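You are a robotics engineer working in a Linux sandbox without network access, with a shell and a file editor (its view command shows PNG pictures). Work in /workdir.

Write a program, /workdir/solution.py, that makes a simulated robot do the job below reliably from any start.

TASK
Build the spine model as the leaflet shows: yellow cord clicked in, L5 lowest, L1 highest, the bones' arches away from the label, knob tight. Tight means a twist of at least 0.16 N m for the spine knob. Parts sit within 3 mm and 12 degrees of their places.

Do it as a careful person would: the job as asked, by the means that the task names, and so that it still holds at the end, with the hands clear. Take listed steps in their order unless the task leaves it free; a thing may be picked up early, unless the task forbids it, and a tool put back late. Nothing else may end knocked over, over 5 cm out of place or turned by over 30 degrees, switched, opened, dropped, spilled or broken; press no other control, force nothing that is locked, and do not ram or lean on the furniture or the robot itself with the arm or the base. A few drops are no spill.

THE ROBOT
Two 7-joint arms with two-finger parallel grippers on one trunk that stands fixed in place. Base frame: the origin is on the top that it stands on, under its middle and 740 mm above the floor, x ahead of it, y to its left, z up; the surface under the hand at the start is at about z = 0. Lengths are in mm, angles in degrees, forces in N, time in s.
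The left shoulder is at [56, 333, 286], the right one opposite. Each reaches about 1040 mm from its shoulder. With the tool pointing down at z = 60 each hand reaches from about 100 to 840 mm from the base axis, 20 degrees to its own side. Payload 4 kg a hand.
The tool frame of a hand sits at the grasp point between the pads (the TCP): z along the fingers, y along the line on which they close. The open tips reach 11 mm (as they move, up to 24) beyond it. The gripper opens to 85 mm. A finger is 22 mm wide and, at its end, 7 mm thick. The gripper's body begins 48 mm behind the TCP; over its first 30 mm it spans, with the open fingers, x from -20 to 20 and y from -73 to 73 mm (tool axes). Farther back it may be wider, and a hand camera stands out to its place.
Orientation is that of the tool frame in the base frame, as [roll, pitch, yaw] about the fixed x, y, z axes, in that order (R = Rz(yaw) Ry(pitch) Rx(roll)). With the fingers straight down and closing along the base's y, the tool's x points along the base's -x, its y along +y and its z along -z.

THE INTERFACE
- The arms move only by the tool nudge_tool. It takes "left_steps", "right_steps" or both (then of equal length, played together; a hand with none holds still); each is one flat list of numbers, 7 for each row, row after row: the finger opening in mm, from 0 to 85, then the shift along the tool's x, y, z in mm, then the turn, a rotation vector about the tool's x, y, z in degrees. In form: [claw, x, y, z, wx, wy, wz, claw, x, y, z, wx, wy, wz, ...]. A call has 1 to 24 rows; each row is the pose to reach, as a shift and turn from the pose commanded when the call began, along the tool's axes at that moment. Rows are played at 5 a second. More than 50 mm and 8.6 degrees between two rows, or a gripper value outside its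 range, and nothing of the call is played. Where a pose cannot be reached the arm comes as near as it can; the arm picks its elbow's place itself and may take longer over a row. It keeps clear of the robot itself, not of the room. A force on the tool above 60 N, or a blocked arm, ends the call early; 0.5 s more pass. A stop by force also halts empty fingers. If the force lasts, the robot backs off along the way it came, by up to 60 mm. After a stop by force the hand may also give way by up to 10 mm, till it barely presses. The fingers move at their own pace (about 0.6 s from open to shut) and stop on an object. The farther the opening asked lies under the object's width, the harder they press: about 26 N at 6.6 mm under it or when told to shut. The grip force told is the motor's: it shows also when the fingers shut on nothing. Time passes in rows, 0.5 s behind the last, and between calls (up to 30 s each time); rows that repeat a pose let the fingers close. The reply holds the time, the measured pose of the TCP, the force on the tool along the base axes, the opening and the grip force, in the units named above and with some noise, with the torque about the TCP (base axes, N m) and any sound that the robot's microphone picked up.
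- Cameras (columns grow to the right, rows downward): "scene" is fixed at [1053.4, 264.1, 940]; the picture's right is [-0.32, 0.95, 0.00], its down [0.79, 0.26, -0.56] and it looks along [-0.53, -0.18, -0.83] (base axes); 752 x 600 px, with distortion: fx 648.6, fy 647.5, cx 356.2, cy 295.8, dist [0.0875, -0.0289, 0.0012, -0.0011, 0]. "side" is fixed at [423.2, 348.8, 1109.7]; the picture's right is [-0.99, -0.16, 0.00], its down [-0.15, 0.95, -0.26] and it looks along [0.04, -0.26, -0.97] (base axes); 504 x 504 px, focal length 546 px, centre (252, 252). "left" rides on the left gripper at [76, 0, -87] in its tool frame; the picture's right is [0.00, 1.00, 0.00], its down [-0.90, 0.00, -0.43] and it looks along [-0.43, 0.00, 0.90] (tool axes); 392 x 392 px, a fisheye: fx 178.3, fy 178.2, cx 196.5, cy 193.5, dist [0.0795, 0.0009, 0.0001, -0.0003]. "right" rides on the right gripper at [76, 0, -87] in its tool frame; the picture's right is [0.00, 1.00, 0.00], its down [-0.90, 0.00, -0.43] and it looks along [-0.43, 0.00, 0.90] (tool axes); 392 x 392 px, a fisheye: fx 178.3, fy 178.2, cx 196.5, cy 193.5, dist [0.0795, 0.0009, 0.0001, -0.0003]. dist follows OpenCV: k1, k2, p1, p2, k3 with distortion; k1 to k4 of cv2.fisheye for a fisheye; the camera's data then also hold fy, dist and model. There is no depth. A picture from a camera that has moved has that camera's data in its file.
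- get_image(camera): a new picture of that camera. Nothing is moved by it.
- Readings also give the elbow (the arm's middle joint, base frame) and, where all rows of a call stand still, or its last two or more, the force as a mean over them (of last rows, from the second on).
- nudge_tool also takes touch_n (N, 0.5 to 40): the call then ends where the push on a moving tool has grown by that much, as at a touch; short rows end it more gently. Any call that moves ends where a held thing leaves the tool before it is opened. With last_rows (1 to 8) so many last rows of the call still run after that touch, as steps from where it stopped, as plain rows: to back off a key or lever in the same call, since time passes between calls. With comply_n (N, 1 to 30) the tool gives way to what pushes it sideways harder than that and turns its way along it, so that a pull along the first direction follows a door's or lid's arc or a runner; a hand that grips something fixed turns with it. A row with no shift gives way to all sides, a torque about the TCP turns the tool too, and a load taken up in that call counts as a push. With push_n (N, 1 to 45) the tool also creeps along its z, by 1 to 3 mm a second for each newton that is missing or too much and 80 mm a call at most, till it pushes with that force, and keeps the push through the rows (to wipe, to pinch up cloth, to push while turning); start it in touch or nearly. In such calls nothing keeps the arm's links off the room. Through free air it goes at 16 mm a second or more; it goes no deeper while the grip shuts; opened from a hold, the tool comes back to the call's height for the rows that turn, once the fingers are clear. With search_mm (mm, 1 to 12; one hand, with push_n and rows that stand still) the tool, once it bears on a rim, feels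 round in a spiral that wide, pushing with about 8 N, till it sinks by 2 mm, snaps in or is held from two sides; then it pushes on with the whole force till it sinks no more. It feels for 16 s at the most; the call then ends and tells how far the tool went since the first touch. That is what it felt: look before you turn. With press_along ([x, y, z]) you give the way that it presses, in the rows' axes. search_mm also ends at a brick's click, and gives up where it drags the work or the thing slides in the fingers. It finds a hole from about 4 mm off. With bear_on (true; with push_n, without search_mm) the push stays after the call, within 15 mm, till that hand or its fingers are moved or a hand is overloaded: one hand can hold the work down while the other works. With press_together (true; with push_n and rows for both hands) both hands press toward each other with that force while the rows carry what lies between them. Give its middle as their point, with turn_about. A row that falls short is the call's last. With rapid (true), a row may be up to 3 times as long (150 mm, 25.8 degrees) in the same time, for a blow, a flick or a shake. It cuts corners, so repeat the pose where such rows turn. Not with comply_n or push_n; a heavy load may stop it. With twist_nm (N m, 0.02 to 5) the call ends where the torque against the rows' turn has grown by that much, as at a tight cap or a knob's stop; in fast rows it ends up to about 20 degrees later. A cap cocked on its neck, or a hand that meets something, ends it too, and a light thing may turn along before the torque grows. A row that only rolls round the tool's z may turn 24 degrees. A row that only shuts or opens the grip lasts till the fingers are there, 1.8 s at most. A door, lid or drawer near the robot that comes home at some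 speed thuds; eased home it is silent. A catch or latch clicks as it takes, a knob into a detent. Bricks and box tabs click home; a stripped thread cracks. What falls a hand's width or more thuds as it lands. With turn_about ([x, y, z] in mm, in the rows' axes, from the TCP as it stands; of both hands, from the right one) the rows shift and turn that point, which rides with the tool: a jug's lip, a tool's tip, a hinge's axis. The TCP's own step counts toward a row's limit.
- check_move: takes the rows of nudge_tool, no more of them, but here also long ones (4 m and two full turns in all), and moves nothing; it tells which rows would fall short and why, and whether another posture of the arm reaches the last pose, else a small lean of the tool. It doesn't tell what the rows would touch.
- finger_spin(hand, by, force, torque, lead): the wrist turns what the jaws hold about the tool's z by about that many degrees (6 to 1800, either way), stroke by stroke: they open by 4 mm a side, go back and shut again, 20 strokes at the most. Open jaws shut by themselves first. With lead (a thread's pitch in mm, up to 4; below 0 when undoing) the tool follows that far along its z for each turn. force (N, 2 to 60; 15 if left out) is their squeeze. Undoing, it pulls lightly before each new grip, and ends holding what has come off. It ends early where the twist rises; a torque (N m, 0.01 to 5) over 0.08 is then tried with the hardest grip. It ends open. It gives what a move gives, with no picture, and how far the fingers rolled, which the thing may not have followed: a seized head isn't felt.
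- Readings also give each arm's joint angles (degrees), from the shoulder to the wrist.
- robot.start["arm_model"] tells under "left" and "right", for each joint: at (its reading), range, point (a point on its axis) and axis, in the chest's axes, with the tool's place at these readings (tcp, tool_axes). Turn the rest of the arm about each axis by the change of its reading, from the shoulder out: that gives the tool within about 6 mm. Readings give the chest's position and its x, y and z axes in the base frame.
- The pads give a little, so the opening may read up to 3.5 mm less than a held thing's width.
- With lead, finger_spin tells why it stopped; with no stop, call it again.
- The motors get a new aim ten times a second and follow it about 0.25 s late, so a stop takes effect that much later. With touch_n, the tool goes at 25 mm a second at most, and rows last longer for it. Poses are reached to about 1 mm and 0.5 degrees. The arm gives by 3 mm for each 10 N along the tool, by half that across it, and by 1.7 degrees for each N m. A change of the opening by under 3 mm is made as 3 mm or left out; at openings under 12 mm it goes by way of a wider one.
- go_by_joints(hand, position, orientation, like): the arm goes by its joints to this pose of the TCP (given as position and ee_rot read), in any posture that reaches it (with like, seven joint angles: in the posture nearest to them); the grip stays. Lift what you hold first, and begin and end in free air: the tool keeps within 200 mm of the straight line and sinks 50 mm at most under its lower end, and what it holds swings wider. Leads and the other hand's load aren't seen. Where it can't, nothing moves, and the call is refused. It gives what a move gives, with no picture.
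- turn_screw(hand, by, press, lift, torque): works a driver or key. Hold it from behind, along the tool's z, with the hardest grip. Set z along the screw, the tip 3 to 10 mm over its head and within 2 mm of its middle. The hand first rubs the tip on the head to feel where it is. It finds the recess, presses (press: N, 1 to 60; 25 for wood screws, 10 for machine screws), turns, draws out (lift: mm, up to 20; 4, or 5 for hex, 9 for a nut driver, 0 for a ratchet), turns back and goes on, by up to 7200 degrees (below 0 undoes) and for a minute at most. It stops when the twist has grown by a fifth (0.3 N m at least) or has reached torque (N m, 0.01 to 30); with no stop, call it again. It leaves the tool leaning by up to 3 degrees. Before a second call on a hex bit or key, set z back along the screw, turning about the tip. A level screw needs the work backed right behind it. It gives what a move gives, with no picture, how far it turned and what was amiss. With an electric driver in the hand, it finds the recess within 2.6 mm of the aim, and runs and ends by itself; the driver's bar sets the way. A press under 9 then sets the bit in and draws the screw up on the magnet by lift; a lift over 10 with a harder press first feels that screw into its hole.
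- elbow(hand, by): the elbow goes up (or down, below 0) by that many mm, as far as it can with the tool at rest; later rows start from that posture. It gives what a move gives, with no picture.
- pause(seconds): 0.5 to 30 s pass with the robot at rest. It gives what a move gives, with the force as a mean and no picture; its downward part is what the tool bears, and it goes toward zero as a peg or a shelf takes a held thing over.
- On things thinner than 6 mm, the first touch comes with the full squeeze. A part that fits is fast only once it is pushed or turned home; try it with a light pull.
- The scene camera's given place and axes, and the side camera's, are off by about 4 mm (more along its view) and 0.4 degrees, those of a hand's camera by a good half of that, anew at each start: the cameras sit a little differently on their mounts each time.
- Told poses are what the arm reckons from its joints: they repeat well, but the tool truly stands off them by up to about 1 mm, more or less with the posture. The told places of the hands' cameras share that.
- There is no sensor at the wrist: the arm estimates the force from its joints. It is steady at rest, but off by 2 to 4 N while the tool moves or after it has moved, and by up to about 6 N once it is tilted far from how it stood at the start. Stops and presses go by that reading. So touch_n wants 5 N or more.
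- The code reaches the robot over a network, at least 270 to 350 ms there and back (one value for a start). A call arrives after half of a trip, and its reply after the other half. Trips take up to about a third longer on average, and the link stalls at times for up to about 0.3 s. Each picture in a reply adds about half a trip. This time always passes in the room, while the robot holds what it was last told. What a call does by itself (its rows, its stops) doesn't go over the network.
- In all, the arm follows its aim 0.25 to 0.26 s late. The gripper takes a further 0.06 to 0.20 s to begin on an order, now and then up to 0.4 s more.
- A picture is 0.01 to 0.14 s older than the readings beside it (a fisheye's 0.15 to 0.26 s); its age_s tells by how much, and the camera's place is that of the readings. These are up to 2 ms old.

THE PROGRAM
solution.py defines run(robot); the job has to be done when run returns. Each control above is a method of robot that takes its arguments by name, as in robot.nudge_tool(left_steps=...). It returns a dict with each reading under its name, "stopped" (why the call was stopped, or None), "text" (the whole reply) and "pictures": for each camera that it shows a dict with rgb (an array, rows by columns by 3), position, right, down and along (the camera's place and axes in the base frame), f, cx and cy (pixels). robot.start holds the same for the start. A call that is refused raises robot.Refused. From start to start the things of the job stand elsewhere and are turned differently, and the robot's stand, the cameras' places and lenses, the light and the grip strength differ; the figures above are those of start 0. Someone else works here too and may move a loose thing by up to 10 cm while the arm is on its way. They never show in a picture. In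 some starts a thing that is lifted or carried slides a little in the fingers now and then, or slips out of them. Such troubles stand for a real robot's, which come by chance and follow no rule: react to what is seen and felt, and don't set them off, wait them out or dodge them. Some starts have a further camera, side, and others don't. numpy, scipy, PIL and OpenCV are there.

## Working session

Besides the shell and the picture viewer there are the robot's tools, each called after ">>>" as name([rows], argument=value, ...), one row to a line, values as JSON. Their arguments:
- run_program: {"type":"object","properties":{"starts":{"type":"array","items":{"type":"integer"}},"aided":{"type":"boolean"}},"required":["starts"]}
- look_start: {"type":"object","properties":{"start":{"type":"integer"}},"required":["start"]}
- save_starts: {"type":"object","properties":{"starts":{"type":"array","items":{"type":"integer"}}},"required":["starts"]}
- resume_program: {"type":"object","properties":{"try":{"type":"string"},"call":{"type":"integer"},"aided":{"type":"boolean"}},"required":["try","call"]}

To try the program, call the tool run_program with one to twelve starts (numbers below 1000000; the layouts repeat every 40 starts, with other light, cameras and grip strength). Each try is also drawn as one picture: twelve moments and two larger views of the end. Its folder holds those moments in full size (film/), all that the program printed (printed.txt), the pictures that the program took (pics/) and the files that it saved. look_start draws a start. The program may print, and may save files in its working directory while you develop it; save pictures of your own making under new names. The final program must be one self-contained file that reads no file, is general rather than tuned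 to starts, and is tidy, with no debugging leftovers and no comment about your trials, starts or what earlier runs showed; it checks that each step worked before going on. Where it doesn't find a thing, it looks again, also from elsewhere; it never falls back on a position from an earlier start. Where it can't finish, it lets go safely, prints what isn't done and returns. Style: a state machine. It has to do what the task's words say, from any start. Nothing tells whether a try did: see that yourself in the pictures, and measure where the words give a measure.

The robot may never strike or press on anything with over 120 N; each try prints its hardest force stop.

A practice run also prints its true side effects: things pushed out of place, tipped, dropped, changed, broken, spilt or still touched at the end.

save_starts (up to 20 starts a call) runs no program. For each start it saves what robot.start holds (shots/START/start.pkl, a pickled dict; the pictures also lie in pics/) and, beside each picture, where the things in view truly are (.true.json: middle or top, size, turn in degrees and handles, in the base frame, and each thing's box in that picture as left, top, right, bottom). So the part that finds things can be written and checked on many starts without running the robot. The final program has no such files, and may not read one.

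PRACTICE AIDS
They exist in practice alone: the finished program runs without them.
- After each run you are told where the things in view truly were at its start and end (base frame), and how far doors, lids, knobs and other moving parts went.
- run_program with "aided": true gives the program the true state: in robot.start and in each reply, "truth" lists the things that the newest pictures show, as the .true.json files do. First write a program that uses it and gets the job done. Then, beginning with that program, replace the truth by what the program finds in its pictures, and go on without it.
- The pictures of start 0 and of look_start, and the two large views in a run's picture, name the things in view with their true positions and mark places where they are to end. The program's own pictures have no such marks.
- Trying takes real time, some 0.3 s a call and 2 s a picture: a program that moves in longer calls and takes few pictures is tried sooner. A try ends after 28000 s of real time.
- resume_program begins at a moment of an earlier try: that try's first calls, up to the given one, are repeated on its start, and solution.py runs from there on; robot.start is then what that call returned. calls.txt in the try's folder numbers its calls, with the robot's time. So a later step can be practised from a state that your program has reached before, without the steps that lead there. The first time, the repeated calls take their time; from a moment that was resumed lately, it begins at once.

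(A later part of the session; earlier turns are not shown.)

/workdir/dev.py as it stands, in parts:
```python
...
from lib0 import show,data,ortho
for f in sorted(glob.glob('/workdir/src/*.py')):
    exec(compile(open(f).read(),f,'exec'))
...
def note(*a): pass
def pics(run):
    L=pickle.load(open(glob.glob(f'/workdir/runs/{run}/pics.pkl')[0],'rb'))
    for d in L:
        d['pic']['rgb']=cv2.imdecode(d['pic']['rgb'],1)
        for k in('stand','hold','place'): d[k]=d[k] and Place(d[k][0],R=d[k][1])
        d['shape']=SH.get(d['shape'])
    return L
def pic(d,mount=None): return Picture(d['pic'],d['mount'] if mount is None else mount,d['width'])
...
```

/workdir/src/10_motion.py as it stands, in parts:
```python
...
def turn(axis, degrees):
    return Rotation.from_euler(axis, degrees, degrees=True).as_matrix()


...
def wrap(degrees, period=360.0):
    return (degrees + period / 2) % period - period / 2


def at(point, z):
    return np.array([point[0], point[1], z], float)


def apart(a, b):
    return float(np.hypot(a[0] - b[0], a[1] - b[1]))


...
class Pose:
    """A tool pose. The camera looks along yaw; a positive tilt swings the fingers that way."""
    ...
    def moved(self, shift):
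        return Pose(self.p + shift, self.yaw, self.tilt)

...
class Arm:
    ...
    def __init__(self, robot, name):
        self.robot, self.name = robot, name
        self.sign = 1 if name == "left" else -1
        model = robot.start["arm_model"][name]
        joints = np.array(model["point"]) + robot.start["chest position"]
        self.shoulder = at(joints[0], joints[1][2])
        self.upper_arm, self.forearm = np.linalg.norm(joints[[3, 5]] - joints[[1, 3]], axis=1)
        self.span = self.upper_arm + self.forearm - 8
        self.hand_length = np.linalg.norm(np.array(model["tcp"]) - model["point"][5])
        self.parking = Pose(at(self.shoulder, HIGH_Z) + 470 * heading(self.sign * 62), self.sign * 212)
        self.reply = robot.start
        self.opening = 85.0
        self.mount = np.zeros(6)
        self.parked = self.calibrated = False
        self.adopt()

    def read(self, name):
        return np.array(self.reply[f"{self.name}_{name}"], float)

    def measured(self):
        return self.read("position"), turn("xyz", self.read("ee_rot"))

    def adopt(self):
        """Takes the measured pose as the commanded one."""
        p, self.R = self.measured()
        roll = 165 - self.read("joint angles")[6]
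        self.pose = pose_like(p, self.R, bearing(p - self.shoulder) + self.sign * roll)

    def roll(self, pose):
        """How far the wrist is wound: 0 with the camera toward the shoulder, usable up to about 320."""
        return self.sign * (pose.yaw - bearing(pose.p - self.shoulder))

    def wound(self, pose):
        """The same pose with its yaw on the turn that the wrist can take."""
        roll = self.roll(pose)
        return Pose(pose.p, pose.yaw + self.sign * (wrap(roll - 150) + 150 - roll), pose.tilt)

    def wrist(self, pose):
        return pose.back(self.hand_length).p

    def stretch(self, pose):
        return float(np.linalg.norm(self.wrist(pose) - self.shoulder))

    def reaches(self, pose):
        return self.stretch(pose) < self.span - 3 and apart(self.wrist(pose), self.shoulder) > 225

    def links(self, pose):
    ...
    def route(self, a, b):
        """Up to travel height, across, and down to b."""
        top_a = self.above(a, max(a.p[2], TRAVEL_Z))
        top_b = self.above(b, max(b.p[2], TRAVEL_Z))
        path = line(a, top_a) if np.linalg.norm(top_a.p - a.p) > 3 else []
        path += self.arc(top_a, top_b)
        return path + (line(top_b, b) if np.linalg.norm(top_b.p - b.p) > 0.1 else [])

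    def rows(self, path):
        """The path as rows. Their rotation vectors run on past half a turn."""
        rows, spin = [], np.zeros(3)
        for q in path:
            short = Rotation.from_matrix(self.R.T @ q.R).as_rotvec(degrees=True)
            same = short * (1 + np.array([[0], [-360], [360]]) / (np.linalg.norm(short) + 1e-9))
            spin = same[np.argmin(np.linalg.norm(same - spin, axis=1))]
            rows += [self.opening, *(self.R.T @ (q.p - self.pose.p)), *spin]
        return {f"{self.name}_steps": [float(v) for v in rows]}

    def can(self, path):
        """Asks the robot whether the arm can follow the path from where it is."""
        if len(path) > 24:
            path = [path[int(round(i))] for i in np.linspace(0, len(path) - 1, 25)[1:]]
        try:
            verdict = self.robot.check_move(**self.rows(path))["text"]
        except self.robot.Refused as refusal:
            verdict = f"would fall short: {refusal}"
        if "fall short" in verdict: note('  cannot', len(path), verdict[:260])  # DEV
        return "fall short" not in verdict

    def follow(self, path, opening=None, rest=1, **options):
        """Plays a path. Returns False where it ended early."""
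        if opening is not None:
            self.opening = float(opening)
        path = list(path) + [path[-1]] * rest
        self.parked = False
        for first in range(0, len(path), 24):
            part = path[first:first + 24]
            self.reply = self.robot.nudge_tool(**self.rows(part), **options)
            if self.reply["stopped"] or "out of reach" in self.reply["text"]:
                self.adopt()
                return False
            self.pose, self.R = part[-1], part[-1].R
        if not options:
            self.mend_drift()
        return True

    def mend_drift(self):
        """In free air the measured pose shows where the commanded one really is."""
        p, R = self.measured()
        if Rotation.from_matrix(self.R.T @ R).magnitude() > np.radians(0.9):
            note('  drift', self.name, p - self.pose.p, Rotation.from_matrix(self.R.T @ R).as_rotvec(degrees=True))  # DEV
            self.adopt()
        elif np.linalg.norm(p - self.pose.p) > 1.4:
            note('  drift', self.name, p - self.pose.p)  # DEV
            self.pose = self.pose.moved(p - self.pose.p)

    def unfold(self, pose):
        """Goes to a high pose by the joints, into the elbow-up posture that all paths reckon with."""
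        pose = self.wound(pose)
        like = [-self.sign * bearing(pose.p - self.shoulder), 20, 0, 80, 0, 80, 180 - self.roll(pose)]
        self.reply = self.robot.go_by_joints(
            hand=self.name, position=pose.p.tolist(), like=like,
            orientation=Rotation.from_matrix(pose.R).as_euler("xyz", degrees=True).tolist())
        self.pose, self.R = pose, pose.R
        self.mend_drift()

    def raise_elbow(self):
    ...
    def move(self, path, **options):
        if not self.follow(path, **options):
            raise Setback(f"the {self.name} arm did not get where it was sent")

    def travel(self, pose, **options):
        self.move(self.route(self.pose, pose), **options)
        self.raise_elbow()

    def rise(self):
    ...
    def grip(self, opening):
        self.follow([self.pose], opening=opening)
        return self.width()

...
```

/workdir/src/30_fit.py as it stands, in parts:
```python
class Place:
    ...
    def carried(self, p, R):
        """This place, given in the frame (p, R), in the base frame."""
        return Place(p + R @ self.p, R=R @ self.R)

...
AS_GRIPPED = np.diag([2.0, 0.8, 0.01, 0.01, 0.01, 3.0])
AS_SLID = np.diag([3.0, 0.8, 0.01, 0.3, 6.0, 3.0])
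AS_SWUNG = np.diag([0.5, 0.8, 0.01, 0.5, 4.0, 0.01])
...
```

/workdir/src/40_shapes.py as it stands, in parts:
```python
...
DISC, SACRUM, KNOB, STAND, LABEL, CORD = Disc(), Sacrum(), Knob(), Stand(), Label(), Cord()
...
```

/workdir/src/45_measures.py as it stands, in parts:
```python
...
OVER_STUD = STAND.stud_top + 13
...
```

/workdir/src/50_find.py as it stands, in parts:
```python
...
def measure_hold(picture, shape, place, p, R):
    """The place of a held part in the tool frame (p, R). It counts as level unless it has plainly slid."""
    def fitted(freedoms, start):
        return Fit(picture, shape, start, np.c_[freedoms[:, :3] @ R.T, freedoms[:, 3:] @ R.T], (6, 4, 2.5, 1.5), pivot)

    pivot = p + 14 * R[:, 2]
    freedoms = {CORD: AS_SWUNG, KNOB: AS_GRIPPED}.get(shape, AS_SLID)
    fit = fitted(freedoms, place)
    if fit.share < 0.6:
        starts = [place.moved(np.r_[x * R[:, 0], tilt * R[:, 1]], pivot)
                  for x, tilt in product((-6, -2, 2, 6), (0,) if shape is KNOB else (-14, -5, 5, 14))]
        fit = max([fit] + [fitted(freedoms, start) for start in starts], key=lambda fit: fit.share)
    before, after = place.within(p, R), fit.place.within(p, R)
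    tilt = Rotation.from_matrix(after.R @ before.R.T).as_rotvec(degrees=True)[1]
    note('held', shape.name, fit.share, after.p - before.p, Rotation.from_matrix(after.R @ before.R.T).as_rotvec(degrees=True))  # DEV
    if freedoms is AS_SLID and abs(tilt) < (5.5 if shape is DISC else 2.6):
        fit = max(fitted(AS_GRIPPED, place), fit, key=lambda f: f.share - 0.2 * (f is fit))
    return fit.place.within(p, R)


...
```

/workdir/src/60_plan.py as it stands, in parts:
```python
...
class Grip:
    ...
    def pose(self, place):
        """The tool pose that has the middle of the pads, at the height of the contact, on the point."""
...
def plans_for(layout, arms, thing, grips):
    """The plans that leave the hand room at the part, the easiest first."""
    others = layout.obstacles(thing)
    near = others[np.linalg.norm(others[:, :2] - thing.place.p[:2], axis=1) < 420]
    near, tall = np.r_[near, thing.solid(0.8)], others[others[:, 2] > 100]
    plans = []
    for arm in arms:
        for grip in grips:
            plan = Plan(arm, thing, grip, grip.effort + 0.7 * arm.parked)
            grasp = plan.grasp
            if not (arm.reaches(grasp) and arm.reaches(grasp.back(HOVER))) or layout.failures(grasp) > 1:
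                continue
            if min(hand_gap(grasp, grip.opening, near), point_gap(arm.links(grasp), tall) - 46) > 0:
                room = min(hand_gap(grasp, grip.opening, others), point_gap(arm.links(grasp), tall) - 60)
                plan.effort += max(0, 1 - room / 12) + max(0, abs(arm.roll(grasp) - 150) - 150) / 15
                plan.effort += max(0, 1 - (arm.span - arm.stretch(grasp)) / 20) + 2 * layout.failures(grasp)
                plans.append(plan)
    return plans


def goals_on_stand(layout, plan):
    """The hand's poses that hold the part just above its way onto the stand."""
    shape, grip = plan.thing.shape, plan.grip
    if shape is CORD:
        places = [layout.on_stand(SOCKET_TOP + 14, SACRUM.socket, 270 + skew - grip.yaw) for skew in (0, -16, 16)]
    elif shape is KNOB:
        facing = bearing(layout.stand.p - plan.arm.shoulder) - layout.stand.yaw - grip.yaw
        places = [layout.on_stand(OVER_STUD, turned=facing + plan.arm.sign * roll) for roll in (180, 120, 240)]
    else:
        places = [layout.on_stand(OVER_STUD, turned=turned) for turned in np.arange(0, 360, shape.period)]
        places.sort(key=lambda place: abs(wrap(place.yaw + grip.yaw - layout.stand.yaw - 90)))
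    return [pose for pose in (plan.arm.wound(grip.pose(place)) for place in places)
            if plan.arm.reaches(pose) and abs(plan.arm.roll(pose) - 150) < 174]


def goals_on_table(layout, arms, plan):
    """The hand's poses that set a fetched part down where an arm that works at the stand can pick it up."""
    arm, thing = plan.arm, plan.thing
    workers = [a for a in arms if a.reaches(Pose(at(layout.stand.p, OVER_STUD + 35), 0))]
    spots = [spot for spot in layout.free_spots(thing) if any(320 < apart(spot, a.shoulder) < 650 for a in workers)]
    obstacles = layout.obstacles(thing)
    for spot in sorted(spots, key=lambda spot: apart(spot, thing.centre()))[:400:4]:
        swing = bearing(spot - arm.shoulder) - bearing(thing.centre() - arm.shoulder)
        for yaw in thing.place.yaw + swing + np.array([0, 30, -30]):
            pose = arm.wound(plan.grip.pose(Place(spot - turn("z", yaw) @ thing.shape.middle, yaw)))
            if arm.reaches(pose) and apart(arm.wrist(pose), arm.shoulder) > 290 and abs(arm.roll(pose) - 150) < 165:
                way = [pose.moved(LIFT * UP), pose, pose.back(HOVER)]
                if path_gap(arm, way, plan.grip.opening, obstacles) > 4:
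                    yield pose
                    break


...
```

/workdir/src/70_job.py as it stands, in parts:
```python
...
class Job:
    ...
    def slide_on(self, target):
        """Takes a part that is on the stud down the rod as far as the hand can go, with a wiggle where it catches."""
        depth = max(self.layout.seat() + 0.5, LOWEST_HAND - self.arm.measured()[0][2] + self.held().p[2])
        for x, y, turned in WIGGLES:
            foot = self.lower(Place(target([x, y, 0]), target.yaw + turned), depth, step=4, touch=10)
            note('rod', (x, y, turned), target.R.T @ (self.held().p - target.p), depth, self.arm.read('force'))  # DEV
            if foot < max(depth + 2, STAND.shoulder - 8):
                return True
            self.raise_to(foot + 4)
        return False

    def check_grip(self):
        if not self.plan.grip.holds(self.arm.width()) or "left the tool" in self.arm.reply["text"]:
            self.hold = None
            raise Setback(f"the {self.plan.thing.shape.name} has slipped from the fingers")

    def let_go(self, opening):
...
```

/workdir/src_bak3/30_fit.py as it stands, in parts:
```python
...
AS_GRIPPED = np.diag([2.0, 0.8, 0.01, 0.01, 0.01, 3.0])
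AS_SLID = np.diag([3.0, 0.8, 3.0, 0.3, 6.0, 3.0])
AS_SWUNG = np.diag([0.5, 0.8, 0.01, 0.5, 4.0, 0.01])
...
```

```bash
cd /workdir; cat > ed.py <<'EOF'
def sub(f,a,b):
    f=[x for x in __import__('glob').glob('/workdir/src/*.py') if f in x][0]
    s=open(f).read(); assert s.count(a)==1,(f,s.count(a),a); open(f,'w').write(s.replace(a,b))
EOF
python - <<'EOF'
from ed import sub
sub('motion','''        if not options:
            self.mend_drift()
        return True

    def mend_drift(self):
        """In free air the measured pose shows where the commanded one really is."""
        p, R = self.measured()
        if Rotation.from_matrix(self.R.T @ R).magnitude() > np.radians(0.9):
            note('  drift', self.name, p - self.pose.p, Rotation.from_matrix(self.R.T @ R).as_rotvec(degrees=True))  # DEV
            self.adopt()
        elif np.linalg.norm(p - self.pose.p) > 1.4:
            note('  drift', self.name, p - self.pose.p)  # DEV
            self.pose = self.pose.moved(p - self.pose.p)
''','''        return True

    def mend_drift(self, tolerance):
        """At rest in free air, the measured position shows where the commanded one really is."""
        drift = self.read("position") - self.pose.p
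        if np.linalg.norm(drift) > tolerance:
            note('  drift', self.name, drift)  # DEV
            self.pose = self.pose.moved(drift)
''')
sub('motion','''        self.pose, self.R = pose, pose.R
        self.mend_drift()
''','''        self.adopt()
''')
sub('motion','''        self.move(self.route(self.pose, pose), **options)
''','''        self.move(self.route(self.pose, pose), **options)
        self.mend_drift(2.5)
''')
sub('motion','''            rows += [self.opening, *(self.R.T @ (q.p - self.pose.p)), *spin]
        return {f"{self.name}_steps": [float(v) for v in rows]}
''','''            rows.append([self.opening, *(self.R.T @ (q.p - self.pose.p)), *spin])
        kept = np.linspace(0, len(rows) - 1, 25)[1:].round().astype(int) if len(rows) > 24 else slice(None)
        return {f"{self.name}_steps": np.array(rows)[kept].ravel().tolist()}
''')
sub('motion','''        """The path as rows. Their rotation vectors run on past half a turn."""''','''        """The path as 24 rows at most. Their rotation vectors run on past half a turn."""''')
sub('motion','''        if len(path) > 24:
            path = [path[int(round(i))] for i in np.linspace(0, len(path) - 1, 25)[1:]]
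''','')
sub('motion','usable up to about 320','usable from about 10 to 330')
sub('motion','(wrap(roll - 150) + 150 - roll)','(wrap(roll - 170) + 170 - roll)')
sub('motion','''        return self.stretch(pose) < self.span - 3 and apart(self.wrist(pose), self.shoulder) > 225
''','''        return (self.stretch(pose) < self.span - 3 and apart(self.wrist(pose), self.shoulder) > 225
                and abs(wrap(self.roll(pose) - 170)) < 168)
''')
sub('60_plan','max(0, abs(arm.roll(grasp) - 150) - 150) / 15','max(0, abs(arm.roll(grasp) - 170) - 145) / 15')
sub('60_plan','''    return [pose for pose in (plan.arm.wound(grip.pose(place)) for place in places)
            if plan.arm.reaches(pose) and abs(plan.arm.roll(pose) - 150) < 174]''','''    return list(filter(plan.arm.reaches, (plan.arm.wound(grip.pose(place)) for place in places)))''')
sub('60_plan',' and abs(arm.roll(pose) - 150) < 165:',':')
sub('60_plan','''    workers = [a for a in arms if a.reaches(Pose(at(layout.stand.p, OVER_STUD + 35), 0))]''','''    workers = [a for a in arms if 225 < apart(layout.stand.p, a.shoulder) < 660]''')
sub('30_fit','AS_SLID = np.diag([3.0, 0.8, 0.01, 0.3, 6.0, 3.0])','AS_SLID = np.diag([3.0, 0.8, 3.0, 0.3, 6.0, 3.0])')
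sub('50_find','''    if freedoms is AS_SLID and abs(tilt) < (5.5 if shape is DISC else 2.6):''','''    if freedoms is AS_SLID and abs(tilt) < (5.5 if shape is DISC else 2.6) and abs(after.p[2] - before.p[2]) < 2.6:''')
sub('50_find','''    if fit.share < 0.6:
        starts = [place.moved(np.r_[x * R[:, 0], tilt * R[:, 1]], pivot)
                  for x, tilt in product((-6, -2, 2, 6), (0,) if shape is KNOB else (-14, -5, 5, 14))]
''','''    if fit.share < 0.7:
        slides = product((-4, 0, 4), (-4, 0, 4), (-12, 0, 12)) if freedoms is AS_SLID else product((-5, 5), [0], [0])
        starts = [place.moved(np.r_[R @ [x, 0, z], tilt * R[:, 1]], pivot) for x, z, tilt in slides]
''')
EOF
cat > /tmp/a.py <<'EOF'
from dev import *
import dev
LOG=[]
dev.note=lambda *a: LOG.append(a)
for s in (2,3,32,13,9,26):
    L=pics(f'021_start{s}'); last=None
    for i,d in enumerate(L):
        if d['state'] in('thread',) and d['shape'] is not KNOB and L[i-1]['state']!='thread':
            P=pic(d); p,R=d['pose']; LOG.clear()
            h=measure_hold(P,d['shape'],d['hold'].carried(p,R),p,R)
            a=LOG[-1]; dp=(h.p-d['hold'].p); rv=Rotation.from_matrix(h.R@d['hold'].R.T).as_rotvec(degrees=True)
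            if abs(dp[2])>0.1 or a[2]<0.8 or abs(dp[0])>1.6 or abs(rv[2])>2.5: print(s,i,a[1],round(a[2],2),a[3].round(1),a[4].round(1),'->',dp.round(1),rv.round(1))
EOF
python - < /tmp/a.py; grep -h "held sacrum\|stand \[" runs/021_start3/log.txt | head -8;  grep -h "held sacrum\|stand \[" runs/021_start9/log.txt | head -22 | cut -c1-100
```

```text
2 15 sacrum 0.93 [ 0.9  0.5 -2. ] [-0.  -0.4  1.3] -> [ 0.9  0.5 -2. ] [-0.  -0.4  1.3]
2 79 disc 0.79 [-0.1  0.1 -0.6] [-0.   3.3  0.2] -> [-0.7  0.1  0. ] [0.  0.  0.2]
3 23 disc 1.0 [-0.6 -0.3  1.4] [-0.   3.4  0.3] -> [-0.6 -0.3  1.4] [-0.   3.4  0.3]
3 34 L5 1.0 [ 0.7 -0.   0.6] [0.  4.3 1.3] -> [ 0.7 -0.   0.6] [0.  4.3 1.3]
3 42 L4 1.0 [0.7 0.  0.6] [-0.   3.1 -1.4] -> [0.7 0.  0.6] [-0.   3.1 -1.4]
3 54 disc 0.94 [-1.5 -0.3  3.3] [-0.1  1.4  2.2] -> [-1.5 -0.3  3.3] [-0.1  1.4  2.2]
3 90 disc 0.77 [-2.1 -0.3  2.4] [ 0.   0.8 -0.2] -> [-0.1 -0.3  0. ] [0.  0.  0.8]
32 28 L5 1.0 [-0.2  0.2  0.1] [ 0.  -4.2 -0.8] -> [-0.2  0.2  0.1] [ 0.  -4.2 -0.8]
32 58 disc 0.98 [ 0.2 -0.1  2.2] [ 0.   1.7 -2.8] -> [ 1.7 -0.1  0. ] [-0.   0.  -1.7]
32 66 disc 0.94 [-1.9 -0.   0. ] [-0.   2.   0.4] -> [-2. -0.  0.] [0.  0.  0.4]
32 71 L2 0.93 [-1.4 -0.2 -0.5] [0.  0.  3.2] -> [-1.7 -0.2 -0. ] [-0.   0.   3.2]
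32 75 disc 0.79 [-0.5 -0.4 -0.9] [ 0.   3.8 -0.4] -> [-1.3 -0.4  0. ] [0.  0.  0.3]
32 90 disc 0.81 [-2.3 -0.3  0.7] [-0.   0.1 -0.7] -> [-1.8 -0.3  0. ] [ 0.   0.  -0.7]
13 58 disc 0.75 [ 2.  -0.2 -2.8] [ 0.   5.1 -0.2] -> [ 2.  -0.2 -2.8] [ 0.   5.1 -0.2]
13 73 disc 0.75 [ 1.9 -0.2 -2.9] [ 0.  3. -0.] -> [ 1.9 -0.2 -2.9] [ 0.  3. -0.]
9 15 sacrum 0.84 [ 1.3 -0.9 -4.2] [ 0.2 -1.3 -1. ] -> [ 1.3 -0.9 -4.2] [ 0.2 -1.3 -1. ]
9 45 L5 1.0 [-0.2  0.1  0.6] [0.  2.8 2.2] -> [-0.2  0.1  0.6] [0.  2.8 2.2]
9 49 disc 0.83 [-0.9 -0.3  2.7] [0.  2.1 0.8] -> [-0.9 -0.3  2.7] [0.  2.1 0.8]
9 92 disc 0.79 [-2.  -0.1  2.9] [ 0.   1.2 -0.1] -> [-2.  -0.1  2.9] [ 0.   1.2 -0.1]
9 102 disc 0.77 [ 1.4  0.1 -0.7] [-0.   3.4  0.7] -> [0.7 0.1 0. ] [-0.   0.   0.5]
9 115 L1 0.79 [-0.4  0.1  1.7] [0.  0.5 0.6] -> [0.7 0.1 0. ] [-0.  0. -0.]
26 36 L5 1.0 [0.4 0.3 1.1] [-0.   4.6 -0.4] -> [0.4 0.3 1.1] [-0.   4.6 -0.4]
26 67 disc 0.76 [ 0.9  0.1 -1. ] [ 0.   2.1 -2.3] -> [-0.   0.1  0. ] [ 0.   0.  -2.4]
26 82 disc 0.84 [-0.2 -0.  -0. ] [ 0.1  0.  -3.1] -> [-0.2 -0.  -0. ] [ 0.  -0.  -3.2]
34 p4 stand [341.2 -72.4 0.00] 0.85 [341.5 -72.4 0.00] 99.0 1.00
34 p4 stand [341.1 -72.4 0.00] 0.88 [341.5 -72.3 0.00] 99.0 1.00
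121 p15 stand [341.0 -74.5 0.00] 0.61 [341.0 -74.5 0.00] 98.7 1.00
121 p15 held sacrum 0.93 [-0.91 0.11 -0.02] [0.08 -0.82 0.44]
155 p19 stand [341.0 -74.8 0.00] 0.57 [341.1 -74.8 0.00] 98.2 0.60
192 p23 stand [341.2 -74.1 0.00] 0.57 [340.8 -74.1 0.00] 98.7 1.00
247 p31 stand [340.6 -74.1 0.00] 0.79 [340.6 -74.1 0.00] 98.8 1.00
247 p31 stand [340.6 -74.1 0.00] 0.76 [340.6 -74.1 0.00] 98.8 1.00
34 p4 stand [242.5 213.9 0.00] 0.94 [242.3 214.3 0.00] 21.6 1.00
34 p4 stand [242.5 214.0 0.00] 0.93 [242.4 214.3 0.00] 21.5 1.00
135 p15 stand [240.5 211.9 0.00] 0.65 [240.6 211.8 0.00] 22.7 1.00
135 p15 held sacrum 0.62 [-3.92 -1.29 -0.09] [0.08 -3.62 -1.29]
164 p16 stand [240.7 211.8 0.00] 0.58 [240.8 211.6 0.00] 21.6 0.85
164 p16 held sacrum 0.64 [0.34 -0.10 -0.01] [0.15 0.26 0.26]
193 p17 stand [240.7 211.8 0.00] 0.60 [240.8 211.6 0.00] 21.4 0.85
193 p17 held sacrum 0.70 [1.11 0.14 0.02] [0.15 0.71 0.15]
223 p18 stand [240.2 211.7 0.00] 0.62 [240.3 211.6 0.00] 22.4 0.88
223 p18 held sacrum 0.68 [0.36 0.01 -0.01] [0.15 0.41 0.29]
251 p19 stand [240.8 211.7 0.00] 0.57 [240.9 211.6 0.00] 21.8 0.85
251 p19 held sacrum 0.67 [-0.45 -0.56 -0.02] [0.11 -0.02 0.05]
281 p20 stand [240.6 212.0 0.00] 0.60 [240.8 211.6 0.00] 22.2 0.85
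281 p20 held sacrum 0.68 [-0.88 0.09 -0.06] [0.15 -0.38 0.30]
310 p21 stand [240.7 211.6 0.00] 0.58 [240.7 211.5 0.00] 21.3 0.82
310 p21 held sacrum 0.68 [0.50 0.01 -0.05] [0.14 -0.19 -0.22]
340 p22 stand [240.6 212.0 0.00] 0.56 [240.7 211.8 0.00] 22.1 0.82
340 p22 held sacrum 0.72 [-0.31 0.36 -0.07] [0.16 -0.45 0.33]
369 p23 stand [240.9 211.8 0.00] 0.58 [241.0 211.6 0.00] 21.6 0.82
369 p23 held sacrum 0.64 [-0.53 -0.72 -0.06] [0.13 -0.51 0.10]
411 p27 stand [240.4 212.2 0.00] 0.71 [240.6 211.7 0.00] 21.5 0.60
448 p31 stand [241.1 212.4 0.00] 0.53 [241.2 212.2 0.00] 22.6 1.00
```

```bash
cd /workdir; ls; wc -l src/*.py; cat src/10_motion.py
```

```text
__pycache__
build.py
dev.py
devhooks.py
ed.py
good_021.py
lib0.py
lib1.py
pics
runs
shots
simplan.py
solution.py
src
src_bak3
start0
stats.py
v
  263 src/10_motion.py
   77 src/20_picture.py
  107 src/30_fit.py
  201 src/40_shapes.py
   22 src/45_measures.py
  232 src/50_find.py
  289 src/60_plan.py
  398 src/70_job.py
 1589 total
"""Builds the spine model: finds the parts with the hand cameras and threads them on in the leaflet's order."""
from contextlib import suppress
from enum import Enum, auto
from itertools import islice, product

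import cv2
import numpy as np
from scipy import ndimage
from scipy.optimize import least_squares, linear_sum_assignment
from scipy.spatial import distance
from scipy.spatial.transform import Rotation

UP = np.array([0.0, 0.0, 1.0])
FINGERS_DOWN = np.diag([-1.0, 1.0, -1.0])
TRAVEL_Z = 305.0
HIGH_Z = 380.0


def turn(axis, degrees):
    return Rotation.from_euler(axis, degrees, degrees=True).as_matrix()


def heading(degrees):
    return np.array([np.cos(np.radians(degrees)), np.sin(np.radians(degrees)), 0.0])


def bearing(vector):
    return float(np.degrees(np.arctan2(vector[1], vector[0])))


def wrap(degrees, period=360.0):
    return (degrees + period / 2) % period - period / 2


def at(point, z):
    return np.array([point[0], point[1], z], float)


def apart(a, b):
    return float(np.hypot(a[0] - b[0], a[1] - b[1]))


class Setback(Exception):
    """A step did not work; the state machine decides how to go on."""


class Pose:
    """A tool pose. The camera looks along yaw; a positive tilt swings the fingers that way."""

    def __init__(self, p, yaw, tilt=0.0):
        self.p, self.yaw, self.tilt = np.array(p, float), float(yaw), float(tilt)
        self.R = turn("z", yaw) @ turn("y", -tilt) @ FINGERS_DOWN

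    def moved(self, shift):
        return Pose(self.p + shift, self.yaw, self.tilt)

    def level(self, z):
        return Pose(at(self.p, z), self.yaw, self.tilt)

    def back(self, distance):
        return self.moved(-distance * self.R[:, 2])


def pose_like(p, R, yaw):
    """The pose nearest to the axes R, with its yaw on the turn nearest to the given one."""
    yaw += wrap(bearing(R[:, 1]) - 90 - yaw)
    return Pose(p, yaw, np.degrees(np.arctan2(R[:, 2] @ heading(yaw), -R[2, 2])))


def line(a, b, step=45.0):
    n = int(np.ceil(max(np.linalg.norm(b.p - a.p) / step, np.hypot(b.yaw - a.yaw, b.tilt - a.tilt) / 8.2, 1)))
    return [Pose(a.p + t * (b.p - a.p), a.yaw + t * (b.yaw - a.yaw), a.tilt + t * (b.tilt - a.tilt))
            for t in np.arange(1, n + 1) / n]


class Arm:
    """One arm. Keeps track of the commanded pose and plays paths as rows."""

    def __init__(self, robot, name):
        self.robot, self.name = robot, name
        self.sign = 1 if name == "left" else -1
        model = robot.start["arm_model"][name]
        joints = np.array(model["point"]) + robot.start["chest position"]
        self.shoulder = at(joints[0], joints[1][2])
        self.upper_arm, self.forearm = np.linalg.norm(joints[[3, 5]] - joints[[1, 3]], axis=1)
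        self.span = self.upper_arm + self.forearm - 8
        self.hand_length = np.linalg.norm(np.array(model["tcp"]) - model["point"][5])
        self.parking = Pose(at(self.shoulder, HIGH_Z) + 470 * heading(self.sign * 62), self.sign * 212)
        self.reply = robot.start
        self.opening = 85.0
        self.mount = np.zeros(6)
        self.parked = self.calibrated = False
        self.adopt()

    def read(self, name):
        return np.array(self.reply[f"{self.name}_{name}"], float)

    def measured(self):
        return self.read("position"), turn("xyz", self.read("ee_rot"))

    def adopt(self):
        """Takes the measured pose as the commanded one."""
        p, self.R = self.measured()
        roll = 165 - self.read("joint angles")[6]
        self.pose = pose_like(p, self.R, bearing(p - self.shoulder) + self.sign * roll)

    def roll(self, pose):
        """How far the wrist is wound: 0 with the camera toward the shoulder, usable from about 10 to 330."""
        return self.sign * (pose.yaw - bearing(pose.p - self.shoulder))

    def wound(self, pose):
        """The same pose with its yaw on the turn that the wrist can take."""
        roll = self.roll(pose)
        return Pose(pose.p, pose.yaw + self.sign * (wrap(roll - 170) + 170 - roll), pose.tilt)

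    def wrist(self, pose):
        return pose.back(self.hand_length).p

    def stretch(self, pose):
        return float(np.linalg.norm(self.wrist(pose) - self.shoulder))

    def reaches(self, pose):
        return (self.stretch(pose) < self.span - 3 and apart(self.wrist(pose), self.shoulder) > 225
                and abs(wrap(self.roll(pose) - 170)) < 168)

    def links(self, pose):
        """Points along the upper arm and the forearm, with the elbow somewhat short of its highest."""
        length, wrist = self.stretch(pose), self.wrist(pose)
        way = (wrist - self.shoulder) / length
        along = (length ** 2 + self.upper_arm ** 2 - self.forearm ** 2) / (2 * length)
        rise = (UP - way[2] * way) / np.linalg.norm(UP - way[2] * way)
        elbow = self.shoulder + along * way + 0.7 * np.sqrt(max(self.upper_arm ** 2 - along ** 2, 0)) * rise
        return np.r_[np.linspace(self.shoulder, elbow, 14)[3:], np.linspace(elbow, wrist, 12)]

    def above(self, pose, z=TRAVEL_Z):
        """The pose raised to z, drawn toward the shoulder as far as the reach demands."""
        pose = pose.level(z)
        inward = -heading(bearing(pose.p - self.shoulder))
        for _ in range(80):
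            if self.stretch(pose) < self.span - 12:
                break
            pose = pose.moved(5 * inward)
        return pose

    def arc(self, a, b):
        """A swing about the shoulder."""
        ends = np.array([[apart(q.p, self.shoulder), bearing(q.p - self.shoulder), q.p[2], q.yaw, q.tilt]
                         for q in (a, b)])
        change = ends[1] - ends[0]
        length = np.linalg.norm([change[0], np.radians(change[1]) * ends[:, 0].max(), change[2]])
        n = int(np.ceil(max(length / 45, np.hypot(change[3], change[4]) / 8.2, 1)))
        steps = [ends[0] + t * change for t in np.arange(1, n + 1) / n]
        return [Pose(at(self.shoulder, z) + r * heading(az), yaw, tilt) for r, az, z, yaw, tilt in steps]

    def route(self, a, b):
        """Up to travel height, across, and down to b."""
        top_a = self.above(a, max(a.p[2], TRAVEL_Z))
        top_b = self.above(b, max(b.p[2], TRAVEL_Z))
        path = line(a, top_a) if np.linalg.norm(top_a.p - a.p) > 3 else []
        path += self.arc(top_a, top_b)
        return path + (line(top_b, b) if np.linalg.norm(top_b.p - b.p) > 0.1 else [])

    def rows(self, path):
        """The path as 24 rows at most. Their rotation vectors run on past half a turn."""
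        rows, spin = [], np.zeros(3)
        for q in path:
            short = Rotation.from_matrix(self.R.T @ q.R).as_rotvec(degrees=True)
            same = short * (1 + np.array([[0], [-360], [360]]) / (np.linalg.norm(short) + 1e-9))
            spin = same[np.argmin(np.linalg.norm(same - spin, axis=1))]
            rows.append([self.opening, *(self.R.T @ (q.p - self.pose.p)), *spin])
        kept = np.linspace(0, len(rows) - 1, 25)[1:].round().astype(int) if len(rows) > 24 else slice(None)
        return {f"{self.name}_steps": np.array(rows)[kept].ravel().tolist()}

    def can(self, path):
        """Asks the robot whether the arm can follow the path from where it is."""
        try:
            verdict = self.robot.check_move(**self.rows(path))["text"]
        except self.robot.Refused as refusal:
            verdict = f"would fall short: {refusal}"
        if "fall short" in verdict: note('  cannot', len(path), verdict[:260])  # DEV
        return "fall short" not in verdict

    def follow(self, path, opening=None, rest=1, **options):
        """Plays a path. Returns False where it ended early."""
        if opening is not None:
            self.opening = float(opening)
        path = list(path) + [path[-1]] * rest
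        self.parked = False
        for first in range(0, len(path), 24):
            part = path[first:first + 24]
            self.reply = self.robot.nudge_tool(**self.rows(part), **options)
            if self.reply["stopped"] or "out of reach" in self.reply["text"]:
                self.adopt()
                return False
            self.pose, self.R = part[-1], part[-1].R
        return True

    def mend_drift(self, tolerance):
        """At rest in free air, the measured position shows where the commanded one really is."""
        drift = self.read("position") - self.pose.p
        if np.linalg.norm(drift) > tolerance:
            note('  drift', self.name, drift)  # DEV
            self.pose = self.pose.moved(drift)

    def unfold(self, pose):
        """Goes to a high pose by the joints, into the elbow-up posture that all paths reckon with."""
        pose = self.wound(pose)
        like = [-self.sign * bearing(pose.p - self.shoulder), 20, 0, 80, 0, 80, 180 - self.roll(pose)]
        self.reply = self.robot.go_by_joints(
            hand=self.name, position=pose.p.tolist(), like=like,
            orientation=Rotation.from_matrix(pose.R).as_euler("xyz", degrees=True).tolist())
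        self.adopt()

    def raise_elbow(self):
        """Long rolls of the wrist swing the elbow aside; this brings it up again."""
        way, elbow = self.wrist(self.pose) - self.shoulder, self.read("elbow") - self.shoulder
        side = np.cross(UP, way)
        if abs(elbow @ side) > 0.7 * (elbow @ np.cross(way, side)) / np.linalg.norm(way):
            with suppress(self.robot.Refused):
                self.reply = self.robot.elbow(hand=self.name, by=300)

    def spin(self, degrees, **options):
        self.reply = self.robot.finger_spin(hand=self.name, by=degrees, **options)
        self.opening = min(self.width(), 85.0)
        self.adopt()
        return self.reply

    def go(self, pose, step=45.0, **options):
        return self.follow(line(self.pose, pose, step), **options)

    def move(self, path, **options):
        if not self.follow(path, **options):
            raise Setback(f"the {self.name} arm did not get where it was sent")

    def travel(self, pose, **options):
        self.move(self.route(self.pose, pose), **options)
        self.mend_drift(2.5)
        self.raise_elbow()

    def rise(self):
        """Goes up to travel height, straight up at first."""
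        if self.pose.p[2] < TRAVEL_Z - 1:
            clear = self.pose.level(min(self.pose.p[2] + 90, TRAVEL_Z))
            clear = clear if self.reaches(clear) else self.pose
            self.move(line(self.pose, clear, 30) + line(clear, self.above(clear)))

    def park(self):
        """Swings the arm out to its own side, clear of the table."""
        if not self.parked:
            self.travel(self.parking)
            self.parked = True

    def grip(self, opening):
        self.follow([self.pose], opening=opening)
        return self.width()

    def width(self):
        return float(self.read("gripper_width"))

    def look(self):
        """A picture from the hand's camera."""
        picture = self.robot.get_image(camera=self.name)["pictures"][self.name]
        return Picture(picture, self.mount, self.width())
```

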